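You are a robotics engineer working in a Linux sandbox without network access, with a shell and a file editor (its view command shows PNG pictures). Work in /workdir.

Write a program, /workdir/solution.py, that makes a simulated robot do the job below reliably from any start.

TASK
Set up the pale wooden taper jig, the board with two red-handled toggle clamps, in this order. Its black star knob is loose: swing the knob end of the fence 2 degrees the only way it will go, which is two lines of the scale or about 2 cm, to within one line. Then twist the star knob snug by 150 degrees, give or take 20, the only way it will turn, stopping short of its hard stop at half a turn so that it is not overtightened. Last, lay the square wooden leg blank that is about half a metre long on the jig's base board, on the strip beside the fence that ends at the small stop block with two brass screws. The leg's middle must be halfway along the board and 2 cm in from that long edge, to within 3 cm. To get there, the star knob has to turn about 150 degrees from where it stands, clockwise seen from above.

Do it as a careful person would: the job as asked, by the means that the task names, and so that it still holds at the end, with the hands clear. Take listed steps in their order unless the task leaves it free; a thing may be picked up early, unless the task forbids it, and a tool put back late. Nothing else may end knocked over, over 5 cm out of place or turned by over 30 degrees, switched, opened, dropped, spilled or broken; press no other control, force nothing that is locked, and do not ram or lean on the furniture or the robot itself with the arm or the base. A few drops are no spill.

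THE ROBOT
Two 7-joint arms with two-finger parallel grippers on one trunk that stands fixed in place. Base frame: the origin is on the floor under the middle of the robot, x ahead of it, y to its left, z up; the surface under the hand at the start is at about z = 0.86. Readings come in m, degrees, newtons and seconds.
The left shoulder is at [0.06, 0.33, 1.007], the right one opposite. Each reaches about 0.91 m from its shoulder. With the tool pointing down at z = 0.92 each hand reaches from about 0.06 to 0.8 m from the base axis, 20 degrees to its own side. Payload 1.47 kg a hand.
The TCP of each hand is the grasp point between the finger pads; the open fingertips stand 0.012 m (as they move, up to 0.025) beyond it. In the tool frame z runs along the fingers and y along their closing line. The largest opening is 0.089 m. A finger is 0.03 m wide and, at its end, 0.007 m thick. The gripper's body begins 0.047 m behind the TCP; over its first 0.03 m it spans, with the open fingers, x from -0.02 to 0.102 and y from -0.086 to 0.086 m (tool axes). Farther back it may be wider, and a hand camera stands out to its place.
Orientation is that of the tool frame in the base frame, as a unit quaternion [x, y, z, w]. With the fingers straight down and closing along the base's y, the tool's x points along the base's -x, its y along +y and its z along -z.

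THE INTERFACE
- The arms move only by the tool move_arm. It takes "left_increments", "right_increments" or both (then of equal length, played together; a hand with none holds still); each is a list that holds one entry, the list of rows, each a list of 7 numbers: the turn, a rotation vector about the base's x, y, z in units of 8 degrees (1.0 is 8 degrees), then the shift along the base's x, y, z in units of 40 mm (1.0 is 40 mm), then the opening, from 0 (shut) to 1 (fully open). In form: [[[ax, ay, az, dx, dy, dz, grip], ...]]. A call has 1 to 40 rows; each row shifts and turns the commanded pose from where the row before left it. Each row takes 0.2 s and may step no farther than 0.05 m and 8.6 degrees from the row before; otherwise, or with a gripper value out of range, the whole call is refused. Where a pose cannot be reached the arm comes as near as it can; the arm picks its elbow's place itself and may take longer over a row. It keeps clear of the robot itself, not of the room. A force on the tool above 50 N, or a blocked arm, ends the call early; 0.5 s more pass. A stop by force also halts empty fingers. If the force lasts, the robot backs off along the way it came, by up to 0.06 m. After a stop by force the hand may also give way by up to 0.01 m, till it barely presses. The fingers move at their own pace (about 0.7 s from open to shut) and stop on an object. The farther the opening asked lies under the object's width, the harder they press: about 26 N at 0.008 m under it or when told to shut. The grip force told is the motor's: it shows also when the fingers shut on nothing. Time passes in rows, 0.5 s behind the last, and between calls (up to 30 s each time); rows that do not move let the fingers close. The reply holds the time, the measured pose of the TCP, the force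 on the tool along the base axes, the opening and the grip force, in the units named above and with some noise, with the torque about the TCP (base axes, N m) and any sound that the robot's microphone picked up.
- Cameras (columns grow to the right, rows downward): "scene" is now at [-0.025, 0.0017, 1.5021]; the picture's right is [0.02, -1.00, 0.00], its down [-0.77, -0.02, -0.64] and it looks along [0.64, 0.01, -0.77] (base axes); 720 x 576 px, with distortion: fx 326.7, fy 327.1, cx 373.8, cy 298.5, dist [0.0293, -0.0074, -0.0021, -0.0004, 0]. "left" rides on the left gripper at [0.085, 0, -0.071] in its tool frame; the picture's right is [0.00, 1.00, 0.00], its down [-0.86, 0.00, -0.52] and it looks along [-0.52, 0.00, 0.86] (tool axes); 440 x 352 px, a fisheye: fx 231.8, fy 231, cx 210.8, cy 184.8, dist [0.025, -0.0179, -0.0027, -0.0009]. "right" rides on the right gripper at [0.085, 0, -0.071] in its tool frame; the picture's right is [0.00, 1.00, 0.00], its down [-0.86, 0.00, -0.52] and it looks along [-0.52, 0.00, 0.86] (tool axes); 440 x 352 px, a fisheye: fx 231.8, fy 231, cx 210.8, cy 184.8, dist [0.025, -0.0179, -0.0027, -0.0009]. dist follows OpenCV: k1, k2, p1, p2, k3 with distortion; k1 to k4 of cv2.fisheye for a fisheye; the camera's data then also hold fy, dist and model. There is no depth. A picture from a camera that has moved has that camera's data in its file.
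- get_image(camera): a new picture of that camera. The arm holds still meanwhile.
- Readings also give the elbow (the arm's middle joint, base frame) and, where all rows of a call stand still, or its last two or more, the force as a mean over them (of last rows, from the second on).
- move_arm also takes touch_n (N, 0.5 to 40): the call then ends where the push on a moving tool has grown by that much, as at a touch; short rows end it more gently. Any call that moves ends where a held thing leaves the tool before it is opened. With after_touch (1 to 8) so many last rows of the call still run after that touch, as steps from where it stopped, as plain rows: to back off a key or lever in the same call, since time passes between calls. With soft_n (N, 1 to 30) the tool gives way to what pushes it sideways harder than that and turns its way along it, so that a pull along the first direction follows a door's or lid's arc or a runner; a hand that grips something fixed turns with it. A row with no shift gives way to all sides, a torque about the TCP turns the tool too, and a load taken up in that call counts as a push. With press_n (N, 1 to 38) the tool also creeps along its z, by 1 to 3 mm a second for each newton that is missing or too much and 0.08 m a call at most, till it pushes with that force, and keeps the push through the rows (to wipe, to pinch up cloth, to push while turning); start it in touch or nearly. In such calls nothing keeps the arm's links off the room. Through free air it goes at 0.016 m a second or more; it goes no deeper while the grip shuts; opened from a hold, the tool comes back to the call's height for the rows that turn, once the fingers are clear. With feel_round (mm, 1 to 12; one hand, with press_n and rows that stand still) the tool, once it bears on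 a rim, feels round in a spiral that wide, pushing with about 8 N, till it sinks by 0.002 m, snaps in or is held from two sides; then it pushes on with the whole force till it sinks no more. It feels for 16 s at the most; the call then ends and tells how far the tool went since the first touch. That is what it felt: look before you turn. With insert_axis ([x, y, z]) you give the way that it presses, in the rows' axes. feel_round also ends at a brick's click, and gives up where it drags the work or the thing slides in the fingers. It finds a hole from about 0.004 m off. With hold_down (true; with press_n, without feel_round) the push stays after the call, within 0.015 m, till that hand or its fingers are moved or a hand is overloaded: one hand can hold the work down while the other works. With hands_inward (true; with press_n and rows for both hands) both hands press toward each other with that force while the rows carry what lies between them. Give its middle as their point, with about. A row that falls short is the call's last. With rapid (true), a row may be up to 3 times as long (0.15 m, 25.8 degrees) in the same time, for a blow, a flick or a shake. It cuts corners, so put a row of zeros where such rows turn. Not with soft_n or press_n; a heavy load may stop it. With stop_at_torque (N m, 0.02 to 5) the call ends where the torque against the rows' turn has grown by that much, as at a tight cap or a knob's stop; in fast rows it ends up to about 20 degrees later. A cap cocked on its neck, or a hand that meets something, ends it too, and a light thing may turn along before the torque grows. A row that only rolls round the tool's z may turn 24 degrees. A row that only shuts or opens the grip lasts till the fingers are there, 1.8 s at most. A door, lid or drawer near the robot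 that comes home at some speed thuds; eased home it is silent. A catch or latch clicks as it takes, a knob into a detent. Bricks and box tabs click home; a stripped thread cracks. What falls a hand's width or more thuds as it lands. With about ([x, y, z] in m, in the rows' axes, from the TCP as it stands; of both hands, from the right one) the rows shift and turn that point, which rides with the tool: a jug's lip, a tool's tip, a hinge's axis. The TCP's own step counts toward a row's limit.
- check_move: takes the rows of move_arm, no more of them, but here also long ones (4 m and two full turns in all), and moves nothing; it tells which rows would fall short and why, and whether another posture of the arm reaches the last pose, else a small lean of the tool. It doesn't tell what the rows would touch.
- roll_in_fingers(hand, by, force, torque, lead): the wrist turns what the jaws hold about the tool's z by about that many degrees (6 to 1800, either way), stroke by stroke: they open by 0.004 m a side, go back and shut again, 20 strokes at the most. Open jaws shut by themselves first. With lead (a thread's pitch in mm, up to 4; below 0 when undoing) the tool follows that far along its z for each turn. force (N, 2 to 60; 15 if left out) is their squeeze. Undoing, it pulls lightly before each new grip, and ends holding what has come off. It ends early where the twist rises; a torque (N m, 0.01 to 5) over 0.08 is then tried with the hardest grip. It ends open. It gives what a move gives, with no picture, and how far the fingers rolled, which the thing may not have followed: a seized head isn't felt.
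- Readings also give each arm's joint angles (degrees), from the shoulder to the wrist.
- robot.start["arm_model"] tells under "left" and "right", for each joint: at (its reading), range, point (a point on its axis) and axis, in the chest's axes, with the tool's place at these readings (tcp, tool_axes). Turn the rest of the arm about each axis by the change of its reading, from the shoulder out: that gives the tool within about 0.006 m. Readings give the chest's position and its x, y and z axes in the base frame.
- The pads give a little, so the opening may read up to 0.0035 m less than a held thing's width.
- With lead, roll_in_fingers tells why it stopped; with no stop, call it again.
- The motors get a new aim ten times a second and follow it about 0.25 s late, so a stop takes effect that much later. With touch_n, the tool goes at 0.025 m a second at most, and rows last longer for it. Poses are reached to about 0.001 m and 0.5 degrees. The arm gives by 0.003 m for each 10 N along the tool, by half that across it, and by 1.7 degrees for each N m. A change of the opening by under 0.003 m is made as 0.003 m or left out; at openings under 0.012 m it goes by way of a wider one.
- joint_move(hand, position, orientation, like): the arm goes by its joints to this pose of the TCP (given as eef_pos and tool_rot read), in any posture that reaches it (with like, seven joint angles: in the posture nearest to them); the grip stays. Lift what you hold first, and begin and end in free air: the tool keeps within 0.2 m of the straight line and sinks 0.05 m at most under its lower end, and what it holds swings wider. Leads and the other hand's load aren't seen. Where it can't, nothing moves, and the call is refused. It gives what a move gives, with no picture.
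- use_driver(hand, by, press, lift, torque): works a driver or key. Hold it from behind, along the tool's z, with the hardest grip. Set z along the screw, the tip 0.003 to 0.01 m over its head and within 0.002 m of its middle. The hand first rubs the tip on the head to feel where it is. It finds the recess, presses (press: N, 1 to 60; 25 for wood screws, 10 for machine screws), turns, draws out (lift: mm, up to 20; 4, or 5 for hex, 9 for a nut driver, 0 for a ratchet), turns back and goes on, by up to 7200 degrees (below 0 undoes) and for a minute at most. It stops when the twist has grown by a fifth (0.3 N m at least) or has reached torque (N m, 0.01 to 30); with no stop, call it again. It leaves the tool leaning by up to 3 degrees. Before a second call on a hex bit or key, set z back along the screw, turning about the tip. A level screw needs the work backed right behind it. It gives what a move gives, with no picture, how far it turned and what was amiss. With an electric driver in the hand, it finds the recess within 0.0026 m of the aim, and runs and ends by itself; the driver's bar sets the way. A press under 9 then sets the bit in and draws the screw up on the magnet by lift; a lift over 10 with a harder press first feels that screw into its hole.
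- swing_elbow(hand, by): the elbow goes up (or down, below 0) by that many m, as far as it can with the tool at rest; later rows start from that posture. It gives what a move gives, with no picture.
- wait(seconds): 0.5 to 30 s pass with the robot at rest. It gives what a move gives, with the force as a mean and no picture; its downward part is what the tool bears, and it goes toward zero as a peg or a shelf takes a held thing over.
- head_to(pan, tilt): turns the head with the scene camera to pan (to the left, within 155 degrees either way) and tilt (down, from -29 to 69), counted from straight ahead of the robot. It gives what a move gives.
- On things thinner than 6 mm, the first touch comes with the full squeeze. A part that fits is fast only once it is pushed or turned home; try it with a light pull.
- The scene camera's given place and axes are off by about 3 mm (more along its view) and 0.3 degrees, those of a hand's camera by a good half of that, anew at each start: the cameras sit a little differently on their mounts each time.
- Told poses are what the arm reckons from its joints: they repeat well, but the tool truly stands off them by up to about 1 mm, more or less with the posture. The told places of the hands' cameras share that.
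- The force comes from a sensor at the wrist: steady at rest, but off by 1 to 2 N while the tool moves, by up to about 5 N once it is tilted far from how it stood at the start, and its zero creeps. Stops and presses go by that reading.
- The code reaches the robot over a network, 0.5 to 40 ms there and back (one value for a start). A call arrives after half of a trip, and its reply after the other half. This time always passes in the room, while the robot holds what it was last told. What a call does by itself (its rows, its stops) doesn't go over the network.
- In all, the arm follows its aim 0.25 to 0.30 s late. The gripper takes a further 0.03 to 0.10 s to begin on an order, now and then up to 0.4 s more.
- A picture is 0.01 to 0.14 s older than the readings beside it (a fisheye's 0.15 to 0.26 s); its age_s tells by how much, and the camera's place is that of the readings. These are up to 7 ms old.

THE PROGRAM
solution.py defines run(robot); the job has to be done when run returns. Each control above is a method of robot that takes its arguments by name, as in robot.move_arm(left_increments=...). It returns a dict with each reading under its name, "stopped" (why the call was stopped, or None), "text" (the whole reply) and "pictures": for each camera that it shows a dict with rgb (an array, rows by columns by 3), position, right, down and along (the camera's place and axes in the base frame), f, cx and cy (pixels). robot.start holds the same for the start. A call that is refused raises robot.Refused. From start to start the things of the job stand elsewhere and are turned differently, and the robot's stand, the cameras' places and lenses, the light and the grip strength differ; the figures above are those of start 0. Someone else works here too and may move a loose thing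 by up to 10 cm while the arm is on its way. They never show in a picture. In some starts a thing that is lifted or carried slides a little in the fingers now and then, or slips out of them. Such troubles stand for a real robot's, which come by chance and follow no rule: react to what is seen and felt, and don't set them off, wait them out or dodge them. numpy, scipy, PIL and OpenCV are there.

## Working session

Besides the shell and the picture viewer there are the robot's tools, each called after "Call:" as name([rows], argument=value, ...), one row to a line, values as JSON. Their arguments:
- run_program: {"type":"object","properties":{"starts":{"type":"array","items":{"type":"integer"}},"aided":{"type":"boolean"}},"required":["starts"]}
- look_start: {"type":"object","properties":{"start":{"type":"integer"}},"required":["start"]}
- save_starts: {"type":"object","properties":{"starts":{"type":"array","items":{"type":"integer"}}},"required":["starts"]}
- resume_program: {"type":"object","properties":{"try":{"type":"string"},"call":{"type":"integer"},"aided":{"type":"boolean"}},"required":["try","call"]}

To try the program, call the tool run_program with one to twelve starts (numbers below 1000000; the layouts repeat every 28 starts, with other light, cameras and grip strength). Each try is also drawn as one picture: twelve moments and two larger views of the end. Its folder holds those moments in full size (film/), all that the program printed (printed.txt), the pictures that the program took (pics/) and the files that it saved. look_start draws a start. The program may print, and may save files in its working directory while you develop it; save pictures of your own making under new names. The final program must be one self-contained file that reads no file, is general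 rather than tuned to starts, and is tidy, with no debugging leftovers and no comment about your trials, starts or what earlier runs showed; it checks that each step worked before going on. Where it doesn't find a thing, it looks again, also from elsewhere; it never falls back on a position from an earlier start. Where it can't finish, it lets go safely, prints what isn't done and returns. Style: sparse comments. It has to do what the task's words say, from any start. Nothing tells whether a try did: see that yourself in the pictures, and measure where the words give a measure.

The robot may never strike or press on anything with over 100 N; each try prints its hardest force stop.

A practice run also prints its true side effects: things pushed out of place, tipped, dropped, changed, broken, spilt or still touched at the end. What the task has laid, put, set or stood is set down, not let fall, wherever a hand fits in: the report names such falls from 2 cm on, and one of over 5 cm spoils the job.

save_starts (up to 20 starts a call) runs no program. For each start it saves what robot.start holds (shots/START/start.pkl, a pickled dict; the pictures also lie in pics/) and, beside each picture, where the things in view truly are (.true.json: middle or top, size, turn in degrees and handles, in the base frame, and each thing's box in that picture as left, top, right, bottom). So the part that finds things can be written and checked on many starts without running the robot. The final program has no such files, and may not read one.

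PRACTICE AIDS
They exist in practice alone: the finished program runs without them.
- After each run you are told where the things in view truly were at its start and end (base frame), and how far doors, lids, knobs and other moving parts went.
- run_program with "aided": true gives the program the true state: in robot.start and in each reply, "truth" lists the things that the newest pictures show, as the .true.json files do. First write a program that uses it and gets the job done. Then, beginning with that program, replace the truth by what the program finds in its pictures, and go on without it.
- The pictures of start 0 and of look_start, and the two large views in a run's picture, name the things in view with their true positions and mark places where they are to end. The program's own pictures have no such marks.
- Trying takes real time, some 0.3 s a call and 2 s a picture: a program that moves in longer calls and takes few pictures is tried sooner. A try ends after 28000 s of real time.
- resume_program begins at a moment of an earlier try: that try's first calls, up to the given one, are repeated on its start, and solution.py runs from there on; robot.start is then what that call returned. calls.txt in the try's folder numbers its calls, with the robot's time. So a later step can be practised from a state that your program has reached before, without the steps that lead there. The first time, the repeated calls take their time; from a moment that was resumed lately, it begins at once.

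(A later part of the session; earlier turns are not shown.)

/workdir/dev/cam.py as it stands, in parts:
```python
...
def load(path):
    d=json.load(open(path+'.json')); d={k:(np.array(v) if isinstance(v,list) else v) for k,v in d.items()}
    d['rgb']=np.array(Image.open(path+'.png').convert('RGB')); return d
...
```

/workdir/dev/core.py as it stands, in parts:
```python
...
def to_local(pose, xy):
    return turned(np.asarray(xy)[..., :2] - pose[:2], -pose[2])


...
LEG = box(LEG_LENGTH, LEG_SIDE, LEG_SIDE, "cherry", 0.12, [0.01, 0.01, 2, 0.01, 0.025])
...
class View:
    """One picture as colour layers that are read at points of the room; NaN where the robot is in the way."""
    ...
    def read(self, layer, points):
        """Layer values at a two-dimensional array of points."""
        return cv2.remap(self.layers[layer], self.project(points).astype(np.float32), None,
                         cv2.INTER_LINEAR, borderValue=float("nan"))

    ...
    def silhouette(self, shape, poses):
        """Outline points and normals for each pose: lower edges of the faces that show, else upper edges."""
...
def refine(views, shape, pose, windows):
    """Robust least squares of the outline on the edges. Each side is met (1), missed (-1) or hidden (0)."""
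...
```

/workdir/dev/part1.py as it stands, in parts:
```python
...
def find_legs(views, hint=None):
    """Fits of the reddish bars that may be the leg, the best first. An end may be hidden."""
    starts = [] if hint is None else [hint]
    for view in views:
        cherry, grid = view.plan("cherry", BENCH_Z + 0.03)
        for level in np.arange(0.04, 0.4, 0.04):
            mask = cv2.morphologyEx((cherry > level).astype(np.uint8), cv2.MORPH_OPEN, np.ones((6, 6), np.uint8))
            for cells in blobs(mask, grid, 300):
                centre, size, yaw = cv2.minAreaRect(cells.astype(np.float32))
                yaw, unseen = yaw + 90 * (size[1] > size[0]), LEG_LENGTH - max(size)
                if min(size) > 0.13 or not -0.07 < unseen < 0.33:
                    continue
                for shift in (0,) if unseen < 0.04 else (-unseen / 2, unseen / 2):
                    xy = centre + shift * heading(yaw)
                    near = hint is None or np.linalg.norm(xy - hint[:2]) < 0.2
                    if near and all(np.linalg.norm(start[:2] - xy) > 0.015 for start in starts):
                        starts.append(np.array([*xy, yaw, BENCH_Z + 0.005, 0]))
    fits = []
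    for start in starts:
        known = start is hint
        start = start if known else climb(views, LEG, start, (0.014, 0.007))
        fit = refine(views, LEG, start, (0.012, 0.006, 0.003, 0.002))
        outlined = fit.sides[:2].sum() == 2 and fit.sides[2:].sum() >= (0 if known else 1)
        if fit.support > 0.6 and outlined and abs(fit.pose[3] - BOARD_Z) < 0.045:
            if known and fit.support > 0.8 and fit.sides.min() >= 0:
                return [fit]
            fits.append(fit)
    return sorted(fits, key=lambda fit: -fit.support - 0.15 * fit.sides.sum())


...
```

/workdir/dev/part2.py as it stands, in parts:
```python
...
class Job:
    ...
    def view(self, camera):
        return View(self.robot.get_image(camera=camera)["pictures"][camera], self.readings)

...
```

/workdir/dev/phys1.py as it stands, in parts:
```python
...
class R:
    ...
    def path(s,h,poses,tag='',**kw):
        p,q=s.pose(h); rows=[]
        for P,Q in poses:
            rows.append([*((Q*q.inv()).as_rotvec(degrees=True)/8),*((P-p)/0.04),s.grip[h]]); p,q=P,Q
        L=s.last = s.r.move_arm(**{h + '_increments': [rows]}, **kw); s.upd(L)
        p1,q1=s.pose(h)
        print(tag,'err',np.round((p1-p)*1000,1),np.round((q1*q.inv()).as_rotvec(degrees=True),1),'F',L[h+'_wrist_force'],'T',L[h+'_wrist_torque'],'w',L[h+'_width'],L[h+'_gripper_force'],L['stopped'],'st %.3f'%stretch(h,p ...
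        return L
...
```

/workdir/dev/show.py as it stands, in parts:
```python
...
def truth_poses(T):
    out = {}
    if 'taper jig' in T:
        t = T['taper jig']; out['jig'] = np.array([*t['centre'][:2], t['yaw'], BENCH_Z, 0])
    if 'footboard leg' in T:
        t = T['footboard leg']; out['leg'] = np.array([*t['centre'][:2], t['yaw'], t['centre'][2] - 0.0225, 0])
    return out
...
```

```bash
cd /workdir && cat dev/part2.py && cat dev/debug.py && cat dev/build.sh
```

```text
def pointing(leg, yaw):
    """The same leg pose, counted from the end that lies toward yaw."""
    flipped = abs(wrap(leg[2] - yaw)) > 90
    return np.array([leg[0], leg[1], yaw + wrap(leg[2] - yaw, 180), leg[3], -leg[4] if flipped else leg[4]])


def leg_frame(leg):
    return at_height(leg[:2], leg[3]), Rotation.from_euler("ZY", [np.radians(leg[2]), -np.arctan(leg[4])])


# ---------------------------------------------------------------- arms

class Arm:
    def __init__(self, robot, readings, side):
        self.robot, self.readings, self.side = robot, readings, side
        self.sign = 1 if side == "left" else -1
        self.shoulder = SHOULDERS[side]
        self.opening = FULL_OPENING
        self.pos, self.rot = self.measured()

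    def measured(self):
        return np.array(self.readings[self.side + "_eef_pos"]), Rotation.from_quat(self.readings[self.side + "_tool_rot"])

    def holds(self, width):
        return abs(self.readings[self.side + "_width"] - width) < 0.005

    def direction(self, xy):
        return bearing(xy[:2] - self.shoulder[:2])

    def stretch(self, pos, rot):
        """Distance from shoulder to wrist that a tool pose needs."""
        axis = rot.apply(UP)
        flange = pos - WRIST_TO_TCP * axis - self.shoulder
        return np.hypot(flange @ axis, np.linalg.norm(np.cross(flange, axis)) - WRIST_OFFSET)

    def drawn_in(self, pos, rot):
        """The pose, shifted toward the shoulder until it is in reach."""
        while self.stretch(pos, rot) > MAX_STRETCH and np.linalg.norm((pos - self.shoulder)[:2]) > 0.2:
            pos = pos - at_height(0.004 * heading(self.direction(pos)), 0.0)
        return pos, rot

    def follow(self, poses, **stops):
        """Goes through the poses; tells whether it got to the last one without being stopped."""
        poses = poses + poses[-1:]
        for first in range(0, len(poses), 40):
            rows, pos, rot = [], self.pos, self.rot
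            for next_pos, next_rot in poses[first:first + 40]:
                turn = (next_rot * rot.inv()).as_rotvec(degrees=True)
                rows.append([*(turn / 8).tolist(), *((next_pos - pos) / 0.04).tolist(), float(self.opening / FULL_OPENING)])
                pos, rot = next_pos, next_rot
            reply = self.robot.move_arm(**{self.side + "_increments": [rows]}, **stops)
            self.readings.update(reply)
            real_pos, real_rot = self.measured()
            if reply["stopped"] or np.linalg.norm(real_pos - pos) > 0.005 or (real_rot * rot.inv()).magnitude() > 0.05:
                self.pos, self.rot = real_pos, real_rot
                return False
            self.pos, self.rot = pos, rot
        return True

    def line(self, pos, rot, pace=0.03, **stops):
        turn = (rot * self.rot.inv()).as_rotvec()
        count = int(max(np.linalg.norm(pos - self.pos), 0.26 * np.linalg.norm(turn)) / pace) + 1
        return self.follow([(self.pos + (pos - self.pos) * t, Rotation.from_rotvec(turn * t) * self.rot)
                            for t in np.linspace(0, 1, count + 1)[1:]], **stops)

    def feel(self, pos, rot, force=4.0):
        """A slow straight move that ends at a touch."""
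        return self.line(pos, rot, pace=0.005, touch_n=force)

    def swivel(self, xy, angle, count, shift=(0.0, 0.0), **stops):
        """Turns about the upright axis through xy, which moves by shift early on."""
        centre, shift = at_height(xy, 0.0), at_height(shift, 0.0)
        return self.follow([(centre + min(3 * t, 1) * shift + spin(t * angle).apply(self.pos - centre),
                             spin(t * angle) * self.rot) for t in np.linspace(0, 1, count + 1)[1:]], **stops)

    def jaws(self, opening, shift=0.0):
        self.opening = min(opening, FULL_OPENING)
        self.follow([(self.pos + shift, self.rot)] * 2)

    def rise(self, z=CLEAR_Z):
        if self.pos[2] < CLEAR_Z - HOVER:
            self.line(self.pos + HOVER * UP, self.rot, pace=0.012)
        if self.pos[2] < z - 0.005:
            self.line(*self.drawn_in(at_height(self.pos[:2], z), self.rot))

    def hover(self, pos, rot):
        """Comes down to just above a grip pose."""
        self.line(*self.drawn_in(at_height(pos[:2], CLEAR_Z), rot))
        return self.feel(pos + HOVER * UP, rot)

    def station(self, direction, distance):
        """Takes a plain posture, high above the bench, that points in the direction."""
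        self.rise(1.17)
        pos, rot = at_height(self.shoulder[:2] + distance * heading(direction), 1.21), tool(direction, 20)
        try:
            self.readings.update(self.robot.joint_move(
                hand=self.side, position=pos.tolist(), orientation=rot.as_quat().tolist(),
                like=[float(-self.sign * direction), 0, 0, 95, 0, 80, 0]))
            self.pos, self.rot = self.measured()
        except self.robot.Refused:
            self.line(pos, self.rot)


class Load:
    """How the leg sits in a hand."""

    def __init__(self, arm, leg):
        pos, rot = leg_frame(leg)
        self.arm, self.offset, self.turn = arm, rot.inv().apply(arm.pos - pos), rot.inv() * arm.rot

    def hand_pose(self, leg):
        pos, rot = leg_frame(leg)
        return pos + rot.apply(self.offset), rot * self.turn

    def leg_pose(self):
        rot = self.arm.rot * self.turn.inv()
        pos, axis = self.arm.pos - rot.apply(self.offset), rot.apply([1, 0, 0])
        return np.array([pos[0], pos[1], bearing(axis), pos[2], axis[2]])

    def overlap(self):
        """How far the fingertips reach down the leg's sides."""
        return LEG_SIDE - (self.offset + self.turn.apply(FINGER_REACH * UP))[2]


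# ---------------------------------------------------------------- the job

class Job:
    def __init__(self, robot):
        self.robot, self.readings = robot, dict(robot.start)
        self.arms = [Arm(robot, self.readings, side) for side in SHOULDERS]
        self.ahead = self.readings["head pan, tilt"][0]
        self.working = self.load = self.jig = self.leg = None
        self.fence = self.twist = 0.0
        self.first_fence = self.first_lobe = None
        self.jig_lost = True

    # ---- looking

    def view(self, camera):
        return View(self.robot.get_image(camera=camera)["pictures"][camera], self.readings)

    def face(self, pan):
        self.readings.update(self.robot.head_to(pan=float(np.clip(pan, -150, 150)), tilt=46.0))

    def park(self, arm):
        arm.station(arm.sign * np.clip(70 + arm.sign * self.ahead, 55, 115), 0.5)
        if arm is self.working:
            self.working = None

    def use(self, arm, xy):
        if self.working not in (None, arm):
            self.park(self.working)
        if self.working is None:
            arm.station(arm.direction(xy), 0.45)
            self.working = arm

    def overview(self, arm, xy, yaw, height):
        """A picture from the hand's camera straight above a place."""
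        self.use(arm, xy)
        arm.rise()
        for tilt in (33, 25, 15, 5):
            rot = tool(yaw, tilt)
            pos = at_height(xy, height) - rot.apply(HAND_CAMERA)
            if arm.stretch(pos, rot) > MIN_STRETCH:
                break
        arm.opening = FULL_OPENING
        if not arm.line(*arm.drawn_in(pos, rot)):
            arm.station(arm.direction(xy), 0.45)
            arm.line(*arm.drawn_in(pos, rot))
        return self.view(arm.side)

    def outlooks(self):
        """Pictures from ever more places: the head first, then each hand."""
        for pan in (0, 35, -35):
            if self.working:
                self.park(self.working)
            self.face(self.ahead + pan)
            view = self.view("scene")
            if pan:
                self.face(self.ahead)
            yield view
        for arm in sorted(self.arms, key=lambda a: -a.sign * self.ahead):
            for turn, distance in ((0, 0.35), (-35, 0.45), (0, 0.58), (35, 0.45)):
                direction = np.clip(self.ahead + turn - 20 * arm.sign, -65, 65)
                yield self.overview(arm, arm.shoulder[:2] + distance * heading(direction), direction, 1.32)

    def search_jig(self):
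        for view in self.outlooks():
            jig = find_jig([view])
            if jig is not None:
                self.jig, self.ahead, self.jig_lost = jig, bearing(jig), False
                self.face(self.ahead)
                return
        raise Failure("the taper jig is nowhere to be seen")

    # ---- fence and knob

    def knob_place(self, fence):
        return to_base(self.jig, PIVOT + KNOB_ARM * heading(-fence))

    def look_at_knob(self):
        """Measures the fence's angle and the knob's twist; gives the arm that serves the knob, and its pose."""
        for attempt in range(5):
            place = self.knob_place(self.fence)
            arm = min(self.arms, key=lambda a: np.linalg.norm(place - a.shoulder[:2]) - 0.02 * (a is self.working))
            view = self.overview(arm, place, self.jig[2] + 90 + (0, 12, -12)[attempt % 3], 1.15 + 0.01 * attempt)
            jig = find_jig([view], self.jig)
            if jig is None:
                self.search_jig()
                continue
            self.jig = jig
            knob = find_knob(view, [self.knob_place(angle) for angle in np.arange(-0.5, 6, 0.5)])
            if knob is None or np.linalg.norm(knob[:2] - place) > 0.03:
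                continue
            self.fence = fence_angle(jig, knob)
            lobe = knob[2] - jig[2] + self.fence
            if self.first_fence is None:
                self.first_fence, self.first_lobe = self.fence, lobe
            self.twist += wrap(self.first_lobe - lobe - self.twist, LOBE_PITCH)
            return arm, knob
        raise Failure("the star knob is not to be seen")

    def take_knob(self, arm, knob, stroke):
        """Grips the knob with one pad on a lobe, ready for a clockwise stroke; gives its axis, or None."""
        span = np.copysign(MAX_STROKE, stroke)
        yaw = arm.direction(knob) + span / 2
        yaw += wrap(knob[2] + 90 - yaw, LOBE_PITCH / 2)
        yaws = (yaw - span, yaw)

        def grip(xy, yaw, tilt):
            return grip_pose(xy, KNOB_Z + KNOB_HEIGHT / 2, FENCE_Z + 0.006, yaw, tilt)

        for tilt in range(20, 50, 3):
            poses = [grip(knob[:2], y, tilt) for y in yaws]
            if max(arm.stretch(pos + HOVER * UP, rot) for pos, rot in poses) < MAX_STRETCH:
                break
        arm.opening = 0.064
        sightings = []
        for pos, rot in poses:
            arrived = arm.line(pos + HOVER * UP, rot) if sightings else arm.hover(pos, rot)
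            seen = find_knob(self.view(arm.side), [knob[:2]]) if arrived else None
            if seen is None or np.linalg.norm(seen[:2] - knob[:2]) > 0.008:
                return None
            sightings.append(complex(*seen[:2]))
        # The camera's mounting error turns with the hand, so two sightings cancel it.
        first, second = np.exp(1j * np.radians(yaws))
        axis = sightings[1] - second * (sightings[1] - sightings[0]) / (second - first)
        axis = np.array([axis.real, axis.imag])
        lobe = min((yaw - 90, yaw + 90), key=lambda a: abs(wrap(a - knob[2], LOBE_PITCH)))
        if not arm.feel(*grip(axis + 0.0017 * heading(lobe), yaw, tilt)):
            return None
        arm.jaws(0.0)
        if not arm.holds(0.040):
            arm.jaws(0.064)
            return None
        return axis

    def swing_missing(self):
        return self.first_fence + SWING - self.fence

    def swing_fence(self):
        for _ in range(7):
            arm, knob = self.look_at_knob()
            missing = self.swing_missing()
            if abs(missing) < 0.25:
                return
            if self.take_knob(arm, knob, 0.0) is not None:
                arm.swivel(to_base(self.jig, PIVOT), -missing, 8, touch_n=12.0)
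                arm.jaws(0.064)
                self.fence += missing
        raise Failure("the fence does not come to its line")

    def twist_knob(self, goal):
        """Twists in strokes shorter than a lobe's pitch, so that a picture tells how far each one went."""
        for _ in range(9):
            meant = self.fence
            arm, knob = self.look_at_knob()
            missing = goal - self.twist
            if abs(missing) < 6:
                return
            stroke = missing / np.ceil(abs(missing) / MAX_STROKE)
            axis = self.take_knob(arm, knob, stroke)
            if axis is None:
                continue
            # While the knob is loose the fence creeps with each stroke, so the hand steers against that.
            creep = self.fence - meant
            steer = np.clip(self.swing_missing() - creep, -1, 1) if stroke > 0 and self.twist < LOOSE_TWIST else 0.0
            before, shift = arm.rot, self.knob_place(self.fence + steer) - self.knob_place(self.fence)
            arm.swivel(axis, -stroke, 12, shift, stop_at_torque=1.2)
            self.twist -= 0.7 * (arm.rot * before.inv()).as_rotvec(degrees=True)[2]
            self.fence += steer
            arm.jaws(0.064)
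        raise Failure("the star knob does not turn far enough")

    def snug_knob(self):
        self.twist_knob(TWIST)
        for _ in range(2):
            if abs(self.swing_missing()) > 0.75:
                self.twist_knob(8.0)
                self.swing_fence()
                self.twist_knob(TWIST)
        if abs(self.swing_missing()) > 1:
            raise Failure("the fence does not stay at its line")

    # ---- leg

    def fence_face(self, along):
        """Where the fence's near face is, across the board."""
        return PIVOT[1] - FENCE_WIDTH / 2 - (along - PIVOT[0]) * np.tan(np.radians(self.fence))

    def leg_at(self, across, z):
        """Leg pose halfway along the board, parallel to the fence."""
        return np.array([*to_base(self.jig, [0.0, across]), self.jig[2] - self.fence, z, 0.0])

    def leg_on_strip(self):
        along, across = to_local(self.jig, self.leg)
        return (abs(along) < 0.1 and STRIP_EDGE + 0.003 < across < self.fence_face(along) - 0.015
                and abs(self.leg[3] - BOARD_Z) < 0.014)

    def leg_miss(self):
        return np.abs(to_local(self.jig, self.leg) - [0.0, STRIP_EDGE + LEG_INSET])

    def leg_grip(self):
        """Arm, turn from the leg's yaw and tilt that serve best both where the leg lies and where it goes."""
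        choices = []
        for arm in self.arms:
            for turn in (0, 180):
                for tilt in range(15, 45, 5):
                    stretch, wrist = [], []
                    for leg in (self.leg, self.leg_at(STRIP_EDGE + LEG_INSET, BOARD_Z)):
                        pos, rot = grip_pose(leg[:2], leg[3] + LEG_SIDE, leg[3] + LEG_SIDE + 0.04, leg[2] + turn, tilt)
                        stretch.append(arm.stretch(pos, rot))
                        wrist.append(abs(wrap(leg[2] + turn - arm.direction(leg))))
                    cost = (tilt + 30 * max(stretch) + 0.1 * max(wrist) - 5 * (arm is self.working)
                            + 3000 * max(0, max(stretch) - MAX_STRETCH) + 100 * max(0, MIN_STRETCH - min(stretch)))
                    choices.append((cost, arm, turn, tilt))
        return min(choices, key=lambda choice: choice[0])[1:]

    def sight(self, arm_view, expected, ends=0):
        """Finds the leg, with so many ends in sight, and the jig beside it; tells whether that worked."""
        views = [arm_view, self.view("scene")]
        fits = [fit for fit in find_legs(views, expected) if fit.sides[2:].sum() >= ends]
        if not fits:
            return False
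        self.leg = pointing(fits[0].pose, self.jig[2])
        for view in views:
            view.cover(self.leg)
        jig = find_jig(views, self.jig)
        if jig is None:
            self.jig_lost = to_local(self.jig, self.leg)[1] > STRIP_EDGE - 0.15
            return not self.jig_lost
        # A leg on the strip hides the edge that places the jig best.
        if not self.leg_on_strip() or np.linalg.norm(jig[:2] - self.jig[:2]) > 0.015:
            self.jig = jig
        return True

    def confirm_leg(self):
        """Looks for the whole leg from straight above where it should be."""
        for aside in (0.0, -0.04, 0.02):
            if self.jig_lost:
                self.search_jig()
            expected = self.leg
            view = self.overview(self.leg_grip()[0], to_base(expected, [0.0, aside]), expected[2] + 90, 1.22)
            if self.sight(view, expected, ends=2) and np.linalg.norm(self.leg[:2] - expected[:2]) < 0.05:
                return True
        return False

    def look_at_leg(self):
        if self.leg is not None and self.confirm_leg():
            return
        for _ in range(2):
            tried = []
            for view in self.outlooks():
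                for fit in find_legs([view]):
                    if all(np.linalg.norm(fit.pose[:2] - xy) > 0.05 for xy in tried):
                        tried.append(fit.pose[:2])
                        self.leg = pointing(fit.pose, self.jig[2])
                        if self.confirm_leg():
                            return
        raise Failure("the leg blank is nowhere to be seen")

    def take_leg(self, floor, far_room):
        """Grips the leg's middle, the fingertips down to floor and the far pad within far_room of it."""
        arm, turn, tilt = self.leg_grip()
        self.use(arm, self.leg)
        before, near_room = self.leg, 0.037
        far_room = min(far_room, near_room)
        arm.opening = near_room + far_room

        def grip(leg):
            xy = to_base(leg, [0.0, (far_room - near_room) / 2])
            return grip_pose(xy, (floor + leg[3] + LEG_SIDE) / 2, floor, leg[2] + turn, tilt)

        pos, rot = grip(before)
        lift = max(before[3] + LEG_SIDE + 0.025 - floor, 0.035)
        if not arm.hover(pos + (lift - HOVER) * UP, rot):
            return False
        jig = self.jig
        if not self.sight(self.view(arm.side), before):
            return False
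        moved = to_local(before, self.leg)
        if (np.abs(moved) > [0.02, 0.008]).any() or np.linalg.norm(self.jig[:2] - jig[:2]) > 0.015:
            return False
        self.leg[:2] = to_base(before, [0.0, moved[1]])
        if not arm.feel(*grip(self.leg)):
            return False
        arm.jaws(0.0)
        if not arm.holds(LEG_SIDE):
            arm.jaws(near_room + far_room)
            return False
        self.leg[:2] += turned([0.0, to_local(self.leg, arm.pos)[1]], self.leg[2])
        self.load = Load(arm, self.leg)
        return True

    def sight_load(self):
        """Measures how the leg sits in the hand now; tells whether it is still held well."""
        arm = self.load.arm
        if not arm.holds(LEG_SIDE) or not self.sight(self.view(arm.side), self.load.leg_pose()):
            return False
        load = Load(arm, self.leg)
        if load.overlap() < 0.012 or abs(load.offset[0]) > 0.06 or abs(load.offset[1]) > 0.01 or abs(self.leg[4]) > 0.12:
            return False
        self.load = load
        return True

    def line_up(self):
        """Carries the leg, low over the bench, to its place in front of the strip."""
        arm = self.load.arm
        for _ in range(5):
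            if not self.sight_load():
                return False
            goal = self.leg_at(STRIP_EDGE - 0.058, CARRY_Z)
            if (np.abs(self.leg - goal) < [0.008, 0.008, 1.5, 0.005, 0.02]).all():
                return True
            level = np.array([*self.leg[:3], CARRY_Z, 0.0])
            if not (np.abs(self.leg - level) < [1, 1, 1, 0.004, 0.015]).all():
                arm.line(*self.load.hand_pose(level), pace=0.008)
            ends = to_local(self.jig, to_base(level, [[-LEG_LENGTH / 2, LEG_SIDE / 2], [LEG_LENGTH / 2, LEG_SIDE / 2]]))
            close = ends[:, 1].max() - (STRIP_EDGE - 0.018)
            if close > 0:
                level[:2] -= close * heading(self.jig[2] + 90)
                arm.feel(*self.load.hand_pose(level), force=6.0)
            if arm.holds(LEG_SIDE):
                arm.line(*self.load.hand_pose(goal), pace=0.015)
        return False

    def bring_in(self):
        """Moves the leg over the strip, as far in as leaves the far finger room beside the fence."""
        arm = self.load.arm
        for clearance in (0.003, 0.004, 0.005):
            if not self.line_up():
                return
            outside = arm.pos, arm.rot
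            across = self.fence_face(0.0) - clearance - FINGER_THICKNESS - LEG_SIDE / 2
            pos, rot = self.load.hand_pose(self.leg_at(across, CARRY_Z))
            if arm.feel(pos, rot) or not arm.holds(LEG_SIDE):
                return
            if np.linalg.norm(arm.pos - pos) < 0.004:
                arm.line(arm.pos - at_height(0.002 * heading(self.jig[2] + 90), 0.0), rot)
                return
            arm.line(*outside, pace=0.012)

    def set_down(self):
        """Lowers the leg until something bears it, and lets go."""
        load, arm = self.load, self.load.arm
        outward = at_height(-heading(self.jig[2] + 90), 0.0)
        for _ in range(3):
            leg = load.leg_pose()
            ground = BOARD_Z if to_local(self.jig, leg)[1] > STRIP_EDGE - LEG_SIDE / 2 else BENCH_Z
            if not arm.holds(LEG_SIDE) or leg[3] < ground + 0.004:
                break
            arm.feel(arm.pos + (ground - 0.008 - leg[3]) * UP, arm.rot, force=5.0)
            if arm.holds(LEG_SIDE) and load.leg_pose()[3] >= ground + 0.004:
                if not self.sight_load() or self.leg[3] < ground + 0.005:
                    break
                load = self.load
                arm.line(*load.hand_pose(self.leg * [1, 1, 1, 1, 0] + [*(0.0015 * outward[:2]), 0, 0, 0]), pace=0.005)
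        self.leg, self.load = load.leg_pose(), None
        arm.jaws(LEG_SIDE + 0.0045, 0.001 * outward)
        arm.rise()

    def carry_leg(self):
        along, across = to_local(self.jig, self.leg)
        floor, far_room = BENCH_Z + 0.008, STRIP_EDGE - across - FINGER_THICKNESS - 0.003
        if far_room < LEG_SIDE / 2 + 0.006:
            floor, far_room = BOARD_Z + 0.004, self.fence_face(along) - across - FINGER_THICKNESS - 0.003
        if self.take_leg(floor, far_room):
            self.load.arm.line(*self.load.hand_pose(np.array([*self.leg[:3], CARRY_Z, 0.0])), pace=0.008)
            self.bring_in()
            self.set_down()

    def slide_leg(self):
        """Slides the leg home on the board, held by the rim that stands above the fence."""
        if self.take_leg(FENCE_Z + 0.002, 0.032):
            arm, goal = self.load.arm, self.leg_at(STRIP_EDGE + LEG_INSET, self.leg[3])
            goal[4] = self.leg[4]
            arm.feel(*self.load.hand_pose(goal), force=11.0)
            self.leg, self.load = self.load.leg_pose(), None
            arm.jaws(0.06)
            arm.rise()

    def lay_leg(self):
        slides = 0
        for _ in range(12):
            self.look_at_leg()
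            if not self.leg_on_strip():
                self.carry_leg()
            elif (self.leg_miss() < [0.012, 0.004]).all() or slides == 3:
                break
            else:
                self.slide_leg()
                slides += 1
        else:
            self.look_at_leg()
        if not self.leg_on_strip() or np.linalg.norm(self.leg_miss()) > 0.025:
            raise Failure("the leg blank does not come to lie at its place")

    # ---- start and end

    def prepare(self):
        for arm in self.arms:
            self.park(arm)
        self.search_jig()

    def clear_hands(self):
        if self.load:
            self.set_down()
        if self.working:
            if self.working.opening == 0:
                self.working.jaws(0.064)
            self.park(self.working)


def run(robot):
    job = Job(robot)
    steps = [("finding the jig", job.prepare), ("swinging the fence", job.swing_fence),
             ("snugging the star knob", job.snug_knob), ("laying the leg blank", job.lay_leg)]
    try:
        while steps:
            steps[0][1]()
            steps.pop(0)
        along, across = to_local(job.jig, job.leg)
        print(f"Done: fence swung {job.fence - job.first_fence:.1f} degrees, knob twisted {job.twist:.0f} degrees, "
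              f"leg {1000 * along:.0f} mm off halfway and {1000 * (across - STRIP_EDGE):.0f} mm in from the edge.")
    except (Failure, robot.Refused) as trouble:
        print(f"Not done: {', '.join(name for name, _ in steps)} ({trouble}).")
    try:
        job.clear_hands()
    except robot.Refused as trouble:
        print(f"Not done: clearing the hands ({trouble}).")


# ======== development logging ========
import pickle as _pk, functools as _ft
_LOG = []; _PICS = []; _T = {}
def _say(*a): _LOG.append(' '.join(str(x) for x in a))
def _r(x, n=4): return None if x is None else np.round(np.asarray(x, float), n).tolist()
class _Spy:
    def __init__(s, r):
        s._r = r; s.start = r.start; s.Refused = r.Refused; s.last = dict(r.start); s.n = 0; s._t(r.start)
    def _t(s, x):
        for t in x.get('truth', []): _T[t['name']] = t
    def __getattr__(s, name):
        def f(**k):
            s.n += 1
            try: x = getattr(s._r, name)(**k)
            except s.Refused as e:
                _say(s.n, name, 'REFUSED', e); raise
            s._t(x)
            if name == 'get_image':
                _PICS.append((s.n, k['camera'], x['pictures'][k['camera']], {a: b for a, b in s.last.items() if a not in ('pictures', 'truth', 'text')}, dict(_T)))
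                _say(s.n, 'pic', k['camera'])
            else:
                s.last.update(x)
                h = k.get('hand') or ('left' if 'left_increments' in k else 'right')
                snd = [l for l in x['text'].split('\n') if 'sound' in l or 'heard' in l or 'short' in l]
                _say(s.n, name, h[0], 't', x.get('clock'), x.get(h + '_eef_pos'), 'F', x.get(h + '_wrist_force'), 'w', x.get(h + '_width'), [round(a) for a in x.get(h + '_joint angles', [])], {a: b for a, b in k.items() if a in ('touch_n', 'stop_at_torque')} or '', ('STOP ' + x['stopped'][:110]) if x['stopped'] else '', snd or '')
            return x
        return f
def _trace(name, truth):
    g = globals()[name]
    def w(*a, **k):
        p = ret = g(*a, **k); t = _T.get(truth); e = ''
        if name == 'find_legs': p = ret[0].pose if ret else None
        if p is not None and t:
            e = 'ERR %s' % _r(1000 * (p[:2] - t['centre'][:2]), 1)
            if 'yaw' in t: e += ' yaw %.1f z %.1f' % (wrap(p[2] - t['yaw'], 180), 1000 * (p[3] - t['centre'][2] + t['size'][2] / 2))
        if name == 'find_legs' and ret: e += ' n %d sup %.2f %s' % (len(ret), ret[0].support, ret[0].sides)
        _say('   ', name, _r(p), e); return ret
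    globals()[name] = w
_trace('find_jig', 'taper jig'); _trace('find_legs', 'footboard leg'); _trace('find_knob', 'star knob')
def _method(name):
    g = getattr(Job, name)
    def w(s, *a, **k):
        _say('>>', name)
        x = g(s, *a, **k)
        if name == 'look_at_knob': _say('   == fence %.2f twist %.1f' % (s.fence, s.twist), 'true', _T.get('jig fence', {}).get('now'), _T.get('star knob', {}).get('now'))
        elif name == 'look_at_leg': _say('   == leg local', _r(1000 * to_local(s.jig, s.leg) + [0, 117], 1), 'z', _r(s.leg[3]), 'yaw', _r(s.leg[2] - s.jig[2], 1), 'grip', [getattr(v, 'side', v) for v in s.leg_grip()])
        elif name == 'sight_load': _say('   == load', x, s.load and _r(1000 * s.load.offset, 1), s.load and _r(s.load.overlap()))
        else: _say('<<', name, _r(x) if x is not None else '')
        return x
    setattr(Job, name, w)
for _n in ('look_at_knob', 'take_knob', 'look_at_leg', 'take_leg', 'sight_load', 'line_up', 'bring_in', 'set_down', 'slide_leg', 'carry_leg', 'search_jig'): _method(_n)
_run = run
def run(robot):
    try: _run(_Spy(robot))
    finally:
        open('trace.txt', 'w').write('\n'.join(_LOG) + '\n')
        _pk.dump([(n, c, {a: b for a, b in p.items()}, r, t) for n, c, p, r, t in _PICS], open('pics.pkl', 'wb'))
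#!/bin/bash
cd /workdir
cat dev/part1.py dev/part2.py > dev/core.py
if [ "$1" = final ]; then cp dev/core.py solution.py; else cat dev/core.py $2 dev/debug.py > solution.py; fi
python3 -c "import ast;ast.parse(open('solution.py').read())"; python3 -m pyflakes dev/core.py 2>/dev/null; true
```

```bash
cd /workdir && cat dev/t6.py dev/t5.py dev/rep.py dev/show.py; ls runs; nproc
```

```text
"""statistics of leg fits over runs"""
import sys, pickle, glob
sys.path.insert(0, '/workdir/dev')
from core import *
from show import truth_poses
from multiprocessing import Pool
am = pickle.load(open('/workdir/shots/6/start.pkl','rb'))['arm_model']
def one(run):
    rng = np.random.default_rng(0); out = []
    L = pickle.load(open(run + '/pics.pkl', 'rb'))
    for i, (n, c, p, r, t) in enumerate(L):
        if c != 'scene': continue
        r.setdefault('arm_model', am); T = truth_poses(t)
        if 'leg' not in T: continue
        if i and L[i - 1][0] == n - 1 and L[i - 1][1] != 'scene':
            L[i - 1][3].setdefault('arm_model', am); cam = np.array(L[i - 1][2]['position'])
            if np.linalg.norm(cam[:2] - T['leg'][:2]) > 0.15: continue
            views = [View(L[i - 1][2], L[i - 1][3]), View(p, r)]
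            fits = find_legs(views, T['leg'] + rng.normal(size=5) * [0.003, 0.003, 0.5, 0.003, 0.005]); k = 'over' if cam[2] > 1.19 else 'close'
        else:
            fits = find_legs([View(p, r)]); k = 'scene'
        if not fits: out.append((run, n, k, None)); continue
        f = fits[0]; e = 1000 * to_local(T['leg'], f.pose)
        out.append((run, n, k, [e[0], e[1], wrap(f.pose[2] - T['leg'][2], 180), 1000 * (f.pose[3] - T['leg'][3]), 1000 * f.pose[4], f.support, f.least, f.sides[2:].sum()]))
    return out
if __name__ == '__main__':
    np.set_printoptions(suppress=True, precision=2, linewidth=150)
    runs = [r for a in sys.argv[1:] for r in sorted(glob.glob(a))]
    R = sum(Pool(4).map(one, runs), [])
    for k in ('scene', 'over', 'close'):
        A = [(r, n, v) for r, n, kk, v in R if kk == k]
        print(k, len(A), 'none:', [(r[5:], n) for r, n, v in A if v is None])
        A = [a for a in A if a[2] is not None]; M = np.array([a[2] for a in A])
        for q in (0, 5, 50, 95, 100): print('   %3d' % q, np.percentile(M, q, axis=0))
        for r, n, v in A:
            if abs(v[0]) > 15 or abs(v[1]) > (12 if k == 'scene' else 5) or v[6] < 0.75 or (k == 'over' and v[7] < 2) or (k != 'scene' and abs(v[3]) > 8): print('      ', r[5:], n, np.array(v))
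import sys, pickle
sys.path.insert(0, '/workdir/dev')
import core
from core import *
np.set_printoptions(suppress=True, linewidth=150)
P = {n: (c, p, r, t) for n, c, p, r, t in pickle.load(open(sys.argv[1] + '/pics.pkl', 'rb'))}
ns = list(map(int, sys.argv[2].split(',')))
views = [View(P[n][1], P[n][2]) for n in ns]
oc, orf = core.climb, core.refine
def c(v, s, p, m):
    q = oc(v, s, p, m); print('start', p[:3].round(3), '->', q[:3].round(3), end=' '); return q
def r(*a):
    f = orf(*a); print('fit', f.pose.round(3), round(f.support, 2), f.sides); return f
core.climb, core.refine = c, r
find_legs(views)
ch, grid = views[0].plan('cherry', 0.89)
cv2.imwrite('dev/show.png', cv2.resize(np.clip(np.nan_to_num(ch) * 800, 0, 255).astype(np.uint8).T[::-1, ::-1], None, fx=2, fy=2))
"""rep.py run-dirs... : short report of traces"""
import sys, re
for d in sys.argv[1:]:
    L = open(d + '/trace.txt').read().split('\n')
    print('=====', d, open(d + '/printed.txt').read().strip()[-200:])
    for l in L:
        if ('None' in l and 'find_' in l) or 'REFUSED' in l or 'short' in l or 'heard' in l or 'sound' in l or '== leg' in l or ('STOP' in l and "'touch_n': 5.0" not in l) or l.startswith('<< take_leg 0') or l.strip() == '<< take_knob' or 'load False' in l or l.startswith('<< line_up 0'):
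            print('  ', re.sub(r'stopped in row (\d+) \((\w+) hand\): ', r'r\1 ', l)[:210])
    F = [max(abs(float(x)) for x in m.group(1).split(',')) for l in L for m in [re.search(r' F \[([^\]]*)\]', l)] if m]
    print('   maxF', max(F), 'knob:', [re.sub(r'.*fence (\S+) twist (\S+) true (\S+) (\S+)', r'\1/\3 \2/\4', l) for l in L if '== fence' in l])
"""show.py run call[,call...] out  -> pictures of a run with fitted outlines"""
import sys, pickle, numpy as np, cv2
sys.path.insert(0, '/workdir/dev')
from core import *
def truth_poses(T):
    out = {}
    if 'taper jig' in T:
        t = T['taper jig']; out['jig'] = np.array([*t['centre'][:2], t['yaw'], BENCH_Z, 0])
    if 'footboard leg' in T:
        t = T['footboard leg']; out['leg'] = np.array([*t['centre'][:2], t['yaw'], t['centre'][2] - 0.0225, 0])
    return out
def draw(p, r, poses, s=2):
    v = View(p, r)
    im = np.asarray(p['rgb']).copy()
    h = np.isnan(v.layers['cherry']); im[h] = (im[h] * 0.6 + np.array([0, 0, 100])).astype(np.uint8)
    im = cv2.resize(im, None, fx=s, fy=s, interpolation=cv2.INTER_CUBIC)
    for k, pose in poses.items():
        if pose is None: continue
        pts = v.project(v.silhouette(BOARD if 'jig' in k else LEG, pose)[0][0])
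        for q in pts: cv2.circle(im, tuple(((q + .5) * s - .5).round().astype(int).tolist()), 1, (0, 255, 0) if 'jig' in k else (0, 255, 255), -1)
    return im
if __name__ == '__main__':
    P = {n: (c, p, r, t) for n, c, p, r, t in pickle.load(open(sys.argv[1] + '/pics.pkl', 'rb'))}
    ims = []
    for n in map(int, sys.argv[2].split(',')):
        c, p, r, t = P[n]
        r.setdefault('arm_model', pickle.load(open('/workdir/shots/6/start.pkl','rb'))['arm_model'])
        im = draw(p, r, truth_poses(t), 2 if c != 'scene' else 2)
        if c == 'scene': im = im[150:854, 280:1160]
        cv2.putText(im, str(n), (10, 30), 0, 1, (255, 255, 0), 2)
        ims.append(im)
    if len(ims) % 2 and len(ims) > 1: ims.append(0 * ims[0])
    im = ims[0] if len(ims) == 1 else np.vstack([np.hstack(ims[i:i + 2]) for i in range(0, len(ims), 2)])
    cv2.imwrite(sys.argv[3] if len(sys.argv) > 3 else '/workdir/dev/show.png', im[..., ::-1])
003_start0
004_start12
005_start0
006_start28
007_start6
008_start6
009_start6
010_start0
010_start15
010_start17
010_start2
010_start3
010_start8
011_start0
011_start17
011_start24
011_start25
011_start27
011_start3
012_start119
012_start149
012_start178
012_start207
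012_start236
012_start265
012_start29
012_start60
012_start89
2
```

```bash
cd /workdir && python3 dev/show.py runs/009_start6 95,96 && python3 dev/t5.py runs/009_start6 95,96 | head -20; python3 dev/show.py runs/009_start6 95,96; grep -n -A3 -B3 '^9[56] pic' runs/009_start6/trace.txt | cut -c1-200
```

```text
start [ 0.691 -0.089 93.18 ] -> [ 0.71  -0.069 92.019] fit [ 0.701 -0.065 91.36   0.877 -0.002] 0.66 [ 1  1 -1 -1]
start [ 0.682  0.069 93.18 ] -> [ 0.702  0.059 92.019] fit [ 0.696  0.059 91.367  0.881  0.007] 0.61 [ 1  1 -1 -1]
start [ 0.975 -0.15  97.125] -> [ 0.995 -0.141 91.323] fit [ 0.993 -0.141 90.232  0.861  0.012] 0.54 [ 0  1  0 -1]
start [ 0.943  0.106 97.125] -> [ 0.972  0.13  97.125] fit [ 0.975  0.121 93.137  0.878  0.049] 0.8 [1 1 0 1]
start [ 0.852 -0.084 93.366] -> [ 0.852 -0.074 93.366] fit [ 0.856 -0.074 93.166  0.86  -0.005] 0.24 [ 1 -1  0 -1]
start [ 0.839  0.129 93.366] -> [ 0.839  0.124 93.366] fit [ 0.843  0.124 93.102  0.861 -0.001] 0.29 [ 1 -1  0 -1]
start [ 0.697  0.079 90.881] -> [ 0.706  0.059 90.881] fit [ 0.696  0.059 91.361  0.881  0.006] 0.6 [ 1  1 -1 -1]
start [ 0.97  -0.176 90.   ] -> [ 0.975 -0.156 84.198] fit [ 0.979 -0.156 86.73   0.871 -0.031] 0.57 [ 0  1  0 -1]
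start [ 0.97   0.116 90.   ] -> [ 0.999  0.116 85.358] fit [ 0.989  0.12  87.544  0.87  -0.013] 0.8 [1 1 0 1]
start [ 0.97  -0.204 90.   ] -> [ 0.975 -0.189 84.198] fit [ 0.979 -0.189 86.478  0.87  -0.028] 0.7 [0 1 0 0]
start [ 0.702 -0.226 93.576] -> [ 0.712 -0.196 91.255] fit [ 0.701 -0.197 90.779  0.882 -0.018] 0.55 [ 1  1  0 -1]
start [  1.03    0.511 161.565] -> [  1.044   0.491 158.084] fit [  1.048   0.493 158.952   0.857   0.033] 0.44 [-1  1 -1  1]
start [  0.716   0.615 161.565] -> [  0.692   0.64  155.763] fit [  0.693   0.641 156.556   0.861  -0.002] 0.28 [-1 -1  1 -1]
start [ 0.702  0.816 90.   ] -> [ 0.702  0.807 92.321] fit [ 0.701  0.807 92.327  0.868  0.003] 0.3 [ 1 -1 -1  0]
start [ 0.702  1.124 90.   ] -> [ 0.712  1.153 85.358] fit [ 0.709  1.153 86.378  0.866 -0.014] 1.0 [1 1 1 0]
start [ 1.086  0.674 90.   ] -> [ 1.091  0.679 90.   ] fit [ 1.094  0.681 88.232  0.859 -0.023] 0.54 [-1  1  1  1]
start [ 1.084  0.904 90.   ] -> [ 1.084  0.89  90.   ] fit [ 1.084  0.89  90.442  0.864 -0.007] 0.36 [-1  1 -1 -1]
start [ 1.084  1.207 90.   ] -> [ 1.084  1.207 91.16 ] fit [ 1.084  1.206 90.534  0.864  0.014] 0.54 [-1  1  1  0]
start [ 0.711 -0.017 91.931] -> [ 0.706 -0.007 90.77 ] fit [ 0.696 -0.014 91.323  0.889 -0.001] 0.82 [1 1 1 1]
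start [ 1.058  0.605 88.831] -> [ 1.082  0.595 89.991] fit [ 1.083  0.595 89.674  0.866  0.005] 0.31 [-1  1 -1 -1]
166->> take_leg
167-93 move_arm r t 151.6 [0.6759, -0.0376, 1.0395] F [-0.5, 0.7, -0.1] w 0.0688 [5, 43, 28, 51, -1, 81, -66]   
168-94 move_arm r t 155.0 [0.6861, -0.0328, 0.9775] F [-0.4, 0.7, -0.4] w 0.0688 [4, 45, 28, 59, -1, 72, -68] {'touch_n': 4.0}  
169:95 pic right
170:96 pic scene
171-    find_leg [0.6872, -0.0249, -88.5492, 0.8789, -0.0038] ERR [-0.8, -2.9] yaw 0.5 z 1.4
172-    find_jig [0.7862, -0.0156, -86.8133, 0.86, -0.0] ERR [-5.8, 1.4] yaw 0.2 z -0.0
173-97 move_arm r t 157.7 [0.6844, -0.0324, 0.943] F [-0.7, 0.4, 0.1] w 0.0688 [3, 44, 28, 65, 0, 66, -69] {'touch_n': 4.0}  
```

View /workdir/dev/show.png

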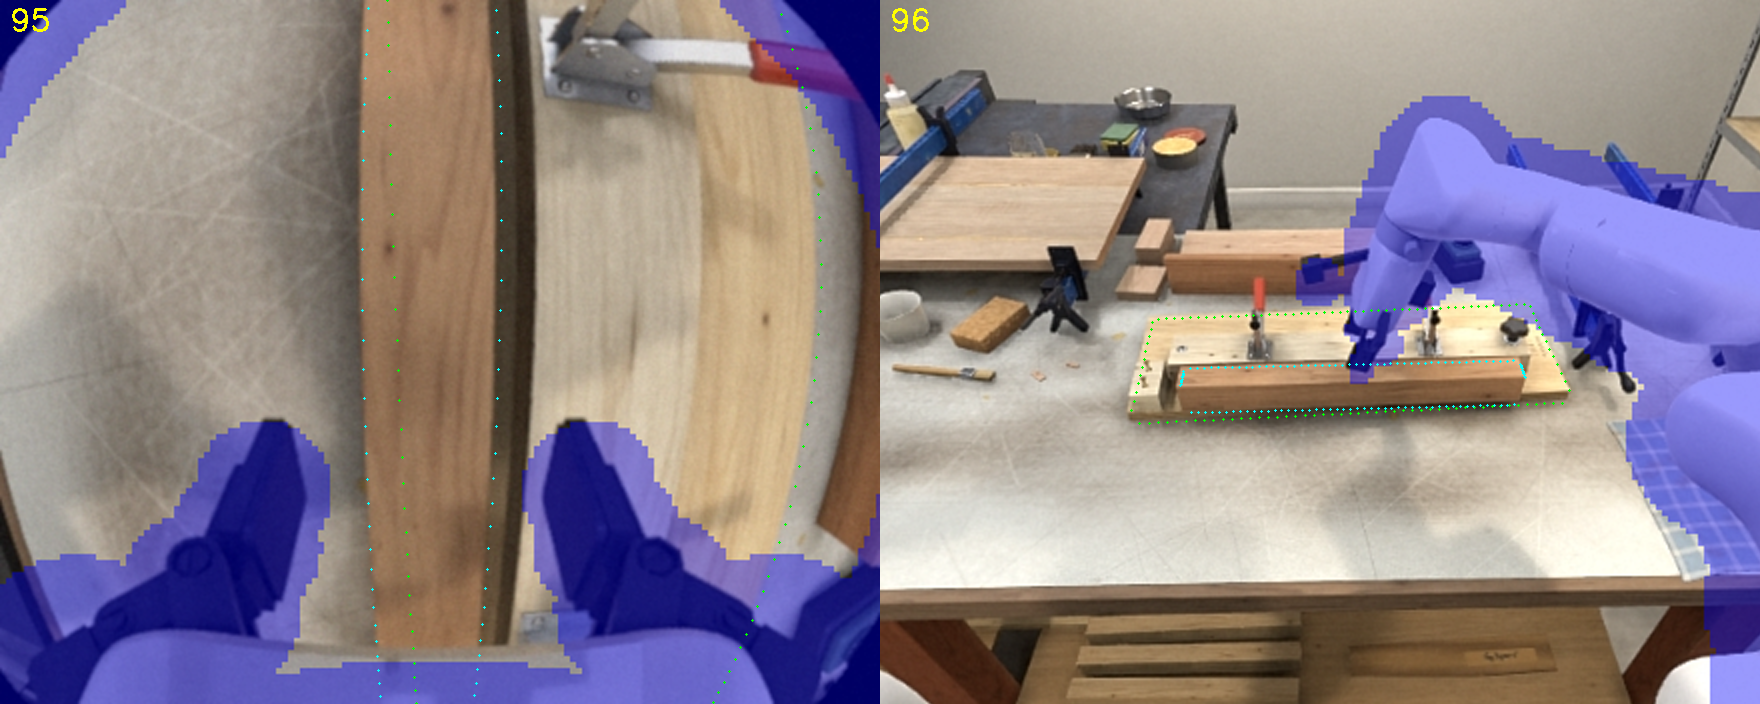

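```bash
cd /workdir && cat > dev/t7.py <<'E'
import sys, pickle
sys.path.insert(0, '/workdir/dev')
from core import *
from show import truth_poses
np.set_printoptions(suppress=True, precision=3, linewidth=190)
am = pickle.load(open('/workdir/shots/6/start.pkl','rb'))['arm_model']
P = {n: (c, p, r, t) for n, c, p, r, t in pickle.load(open(sys.argv[1] + '/pics.pkl', 'rb'))}
ns = list(map(int, sys.argv[2].split(',')))
for n in ns: P[n][2].setdefault('arm_model', am)
views = [View(P[n][1], P[n][2]) for n in ns]
T = truth_poses(P[ns[-1]][3])['leg']; print('true', T)
for v in views:
    pts, nor = (a[0] for a in v.silhouette(LEG, T))
    for s in (0, 1):
        m = LEG.side == s
        off = np.arange(-0.012, 0.0221, 0.002)
        prof = v.read('cherry', pts[m][:, None] + off[None, :, None] * nor[m][:, None])
        print(s, np.nanmedian(prof, 0))
for w in ((0.012, 0.006, 0.003, 0.002), (0.006, 0.003, 0.002)):
    f = refine(views, LEG, T, w); print(w, 1000 * to_local(T, f.pose), f)
E
python3 dev/t7.py runs/009_start6 95,96;  python3 dev/t7.py runs/010_start0 103,104
```

```text
true [  0.688  -0.022 -89.      0.878   0.   ]
0 [0.229 0.234 0.23  0.224 0.22  0.225 0.195 0.095 0.061 0.059 0.049 0.047 0.05  0.052 0.055 0.05  0.052 0.054]
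1 [0.229 0.226 0.229 0.226 0.216 0.168 0.084 0.076 0.077 0.099 0.112 0.099 0.059 0.044 0.041 0.036 0.043 0.041]
0 [0.22  0.206 0.189 0.171 0.151 0.128 0.107 0.088 0.075 0.069 0.063 0.061 0.061 0.06  0.057 0.056 0.057 0.057]
1 [0.241 0.241 0.241 0.241 0.234 0.225 0.215 0.201 0.184 0.165 0.14  0.113 0.089 0.064 0.05  0.043 0.038 0.035]
(0.012, 0.006, 0.003, 0.002) [ 1.379 -0.761] Fit(pose=array([  0.687,  -0.023, -88.573,   0.877,  -0.004]), support=np.float64(0.9156626506024096), sides=array([ 1,  1, -1,  1]), least=np.float64(0.8956521739130435))
(0.006, 0.003, 0.002) [ 1.428 -0.759] Fit(pose=array([  0.687,  -0.023, -88.573,   0.877,  -0.004]), support=np.float64(0.9156626506024096), sides=array([ 1,  1, -1,  1]), least=np.float64(0.8956521739130435))
true [  0.476  -0.02  -92.      0.878   0.   ]
0 [0.211 0.214 0.215 0.208 0.207 0.205 0.203 0.162 0.064 0.036 0.035 0.033 0.03  0.028 0.025 0.024 0.024 0.018]
1 [0.209 0.211 0.213 0.214 0.194 0.105 0.09  0.087 0.087 0.096 0.095 0.081 0.037 0.013 0.009 0.009 0.008 0.007]
0 [0.215 0.204 0.186 0.162 0.135 0.107 0.079 0.06  0.047 0.04  0.039 0.04  0.041 0.041 0.042 0.041 0.04  0.039]
1 [0.228 0.227 0.228 0.23  0.225 0.216 0.206 0.193 0.177 0.156 0.127 0.094 0.068 0.048 0.033 0.025 0.019 0.017]
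(0.012, 0.006, 0.003, 0.002) [-1.548 -2.238] Fit(pose=array([  0.474,  -0.018, -92.06 ,   0.878,  -0.01 ]), support=np.float64(0.9166666666666666), sides=array([ 1,  1,  1, -1]), least=np.float64(0.8956521739130435))
(0.006, 0.003, 0.002) [-1.529 -2.236] Fit(pose=array([  0.474,  -0.018, -92.059,   0.878,  -0.01 ]), support=np.float64(0.9166666666666666), sides=array([ 1,  1,  1, -1]), least=np.float64(0.8956521739130435))
```

```bash
cd /workdir && python3 - <<'E'
import re
p1 = open('dev/part1.py').read()
p1 = p1.replace('''            if known and fit.support > 0.8 and fit.sides.min() >= 0:
                return [fit]
            fits.append(fit)
    return sorted(fits, key=lambda fit: -fit.support - 0.15 * fit.sides.sum())''', '''            if known and fit.least > 0.85 and fit.sides.min() >= 0:
                return [fit]
            fits.append(fit)
    return sorted(fits, key=lambda fit: -fit.support - fit.least - 0.15 * fit.sides.sum())''')
open('dev/part1.py', 'w').write(p1)
p2 = open('dev/part2.py').read()
p2 = p2.replace('''    def sight(self, arm_view, expected, ends=0):
        """Finds the leg, with so many ends in sight, and the jig beside it; tells whether that worked."""
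        views = [arm_view, self.view("scene")]
        fits = [fit for fit in find_legs(views, expected) if fit.sides[2:].sum() >= ends]
        if not fits:
''', '''    def legs_in(self, views, hint=None):
        return [fit for fit in find_legs(views, hint) if to_local(self.jig, fit.pose)[1] < 0]

    def sight(self, arm_view, expected, whole=False):
        """Finds the leg, if need be its whole outline, and the jig beside it; tells whether that worked."""
        views = [arm_view, self.view("scene")]
        fits = [fit for fit in self.legs_in(views, expected) if not whole or (fit.least > 0.7 and fit.sides.min() > 0)]
        if not fits:
''')
p2 = p2.replace('self.sight(view, expected, ends=2)', 'self.sight(view, expected, whole=True)')
p2 = p2.replace('for fit in find_legs([view]):', 'for fit in self.legs_in([view]):')
open('dev/part2.py', 'w').write(p2)
E
dev/build.sh; python3 dev/t6.py 'runs/009*' 'runs/010*' 'runs/011*' 'runs/012*'
```

```text
scene 61 none: []
     0 [-1004.98    -6.      -3.59    -4.75   -33.87     0.96     0.96     1.  ]
     5 [-10.65  -5.16  -1.3   -2.61 -31.89   0.97   0.97   1.  ]
    50 [ 3.36  2.63  0.14 -0.41  5.27  1.    1.    2.  ]
    95 [ 5.2   9.55  0.52 12.95 15.05  1.    1.    2.  ]
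   100 [  8.91 103.63   0.89  13.89  15.55   1.     1.     2.  ]
       009_start6 5 [-1004.98    88.74    -0.24     5.94    -4.26     1.       1.       1.  ]
       009_start6 67 [-1003.42   103.63    -3.59     6.45   -12.52     1.       1.       1.  ]
over 55 none: []
     0 [ -4.7   -1.09  -0.45  -4.57 -23.61   0.94   0.9    2.  ]
     5 [ -3.82  -0.41  -0.38  -3.34 -20.54   0.95   0.91   2.  ]
    50 [-1.2   1.26  0.06 -0.4  -1.93  1.    1.    2.  ]
    95 [0.71 2.56 0.4  2.71 5.88 1.   1.   2.  ]
   100 [ 1.3   2.97  0.56  3.32 11.03  1.    1.    2.  ]
close 75 none: []
     0 [ -6.6   -4.4   -0.66  -5.01 -14.69   0.86   0.85   0.  ]
     5 [-4.1  -2.58 -0.36 -3.95 -9.97  0.92  0.9   0.  ]
    50 [-0.05 -0.53 -0.02 -0.75 -0.78  1.    1.    2.  ]
    95 [ 4.3   1.67  0.44  2.9  10.73  1.    1.    2.  ]
   100 [ 6.19  3.25  0.58 11.89 23.42  1.    1.    2.  ]
       010_start8 81 [-0.38 -4.4  -0.35 11.89 11.66  1.    1.    2.  ]
```

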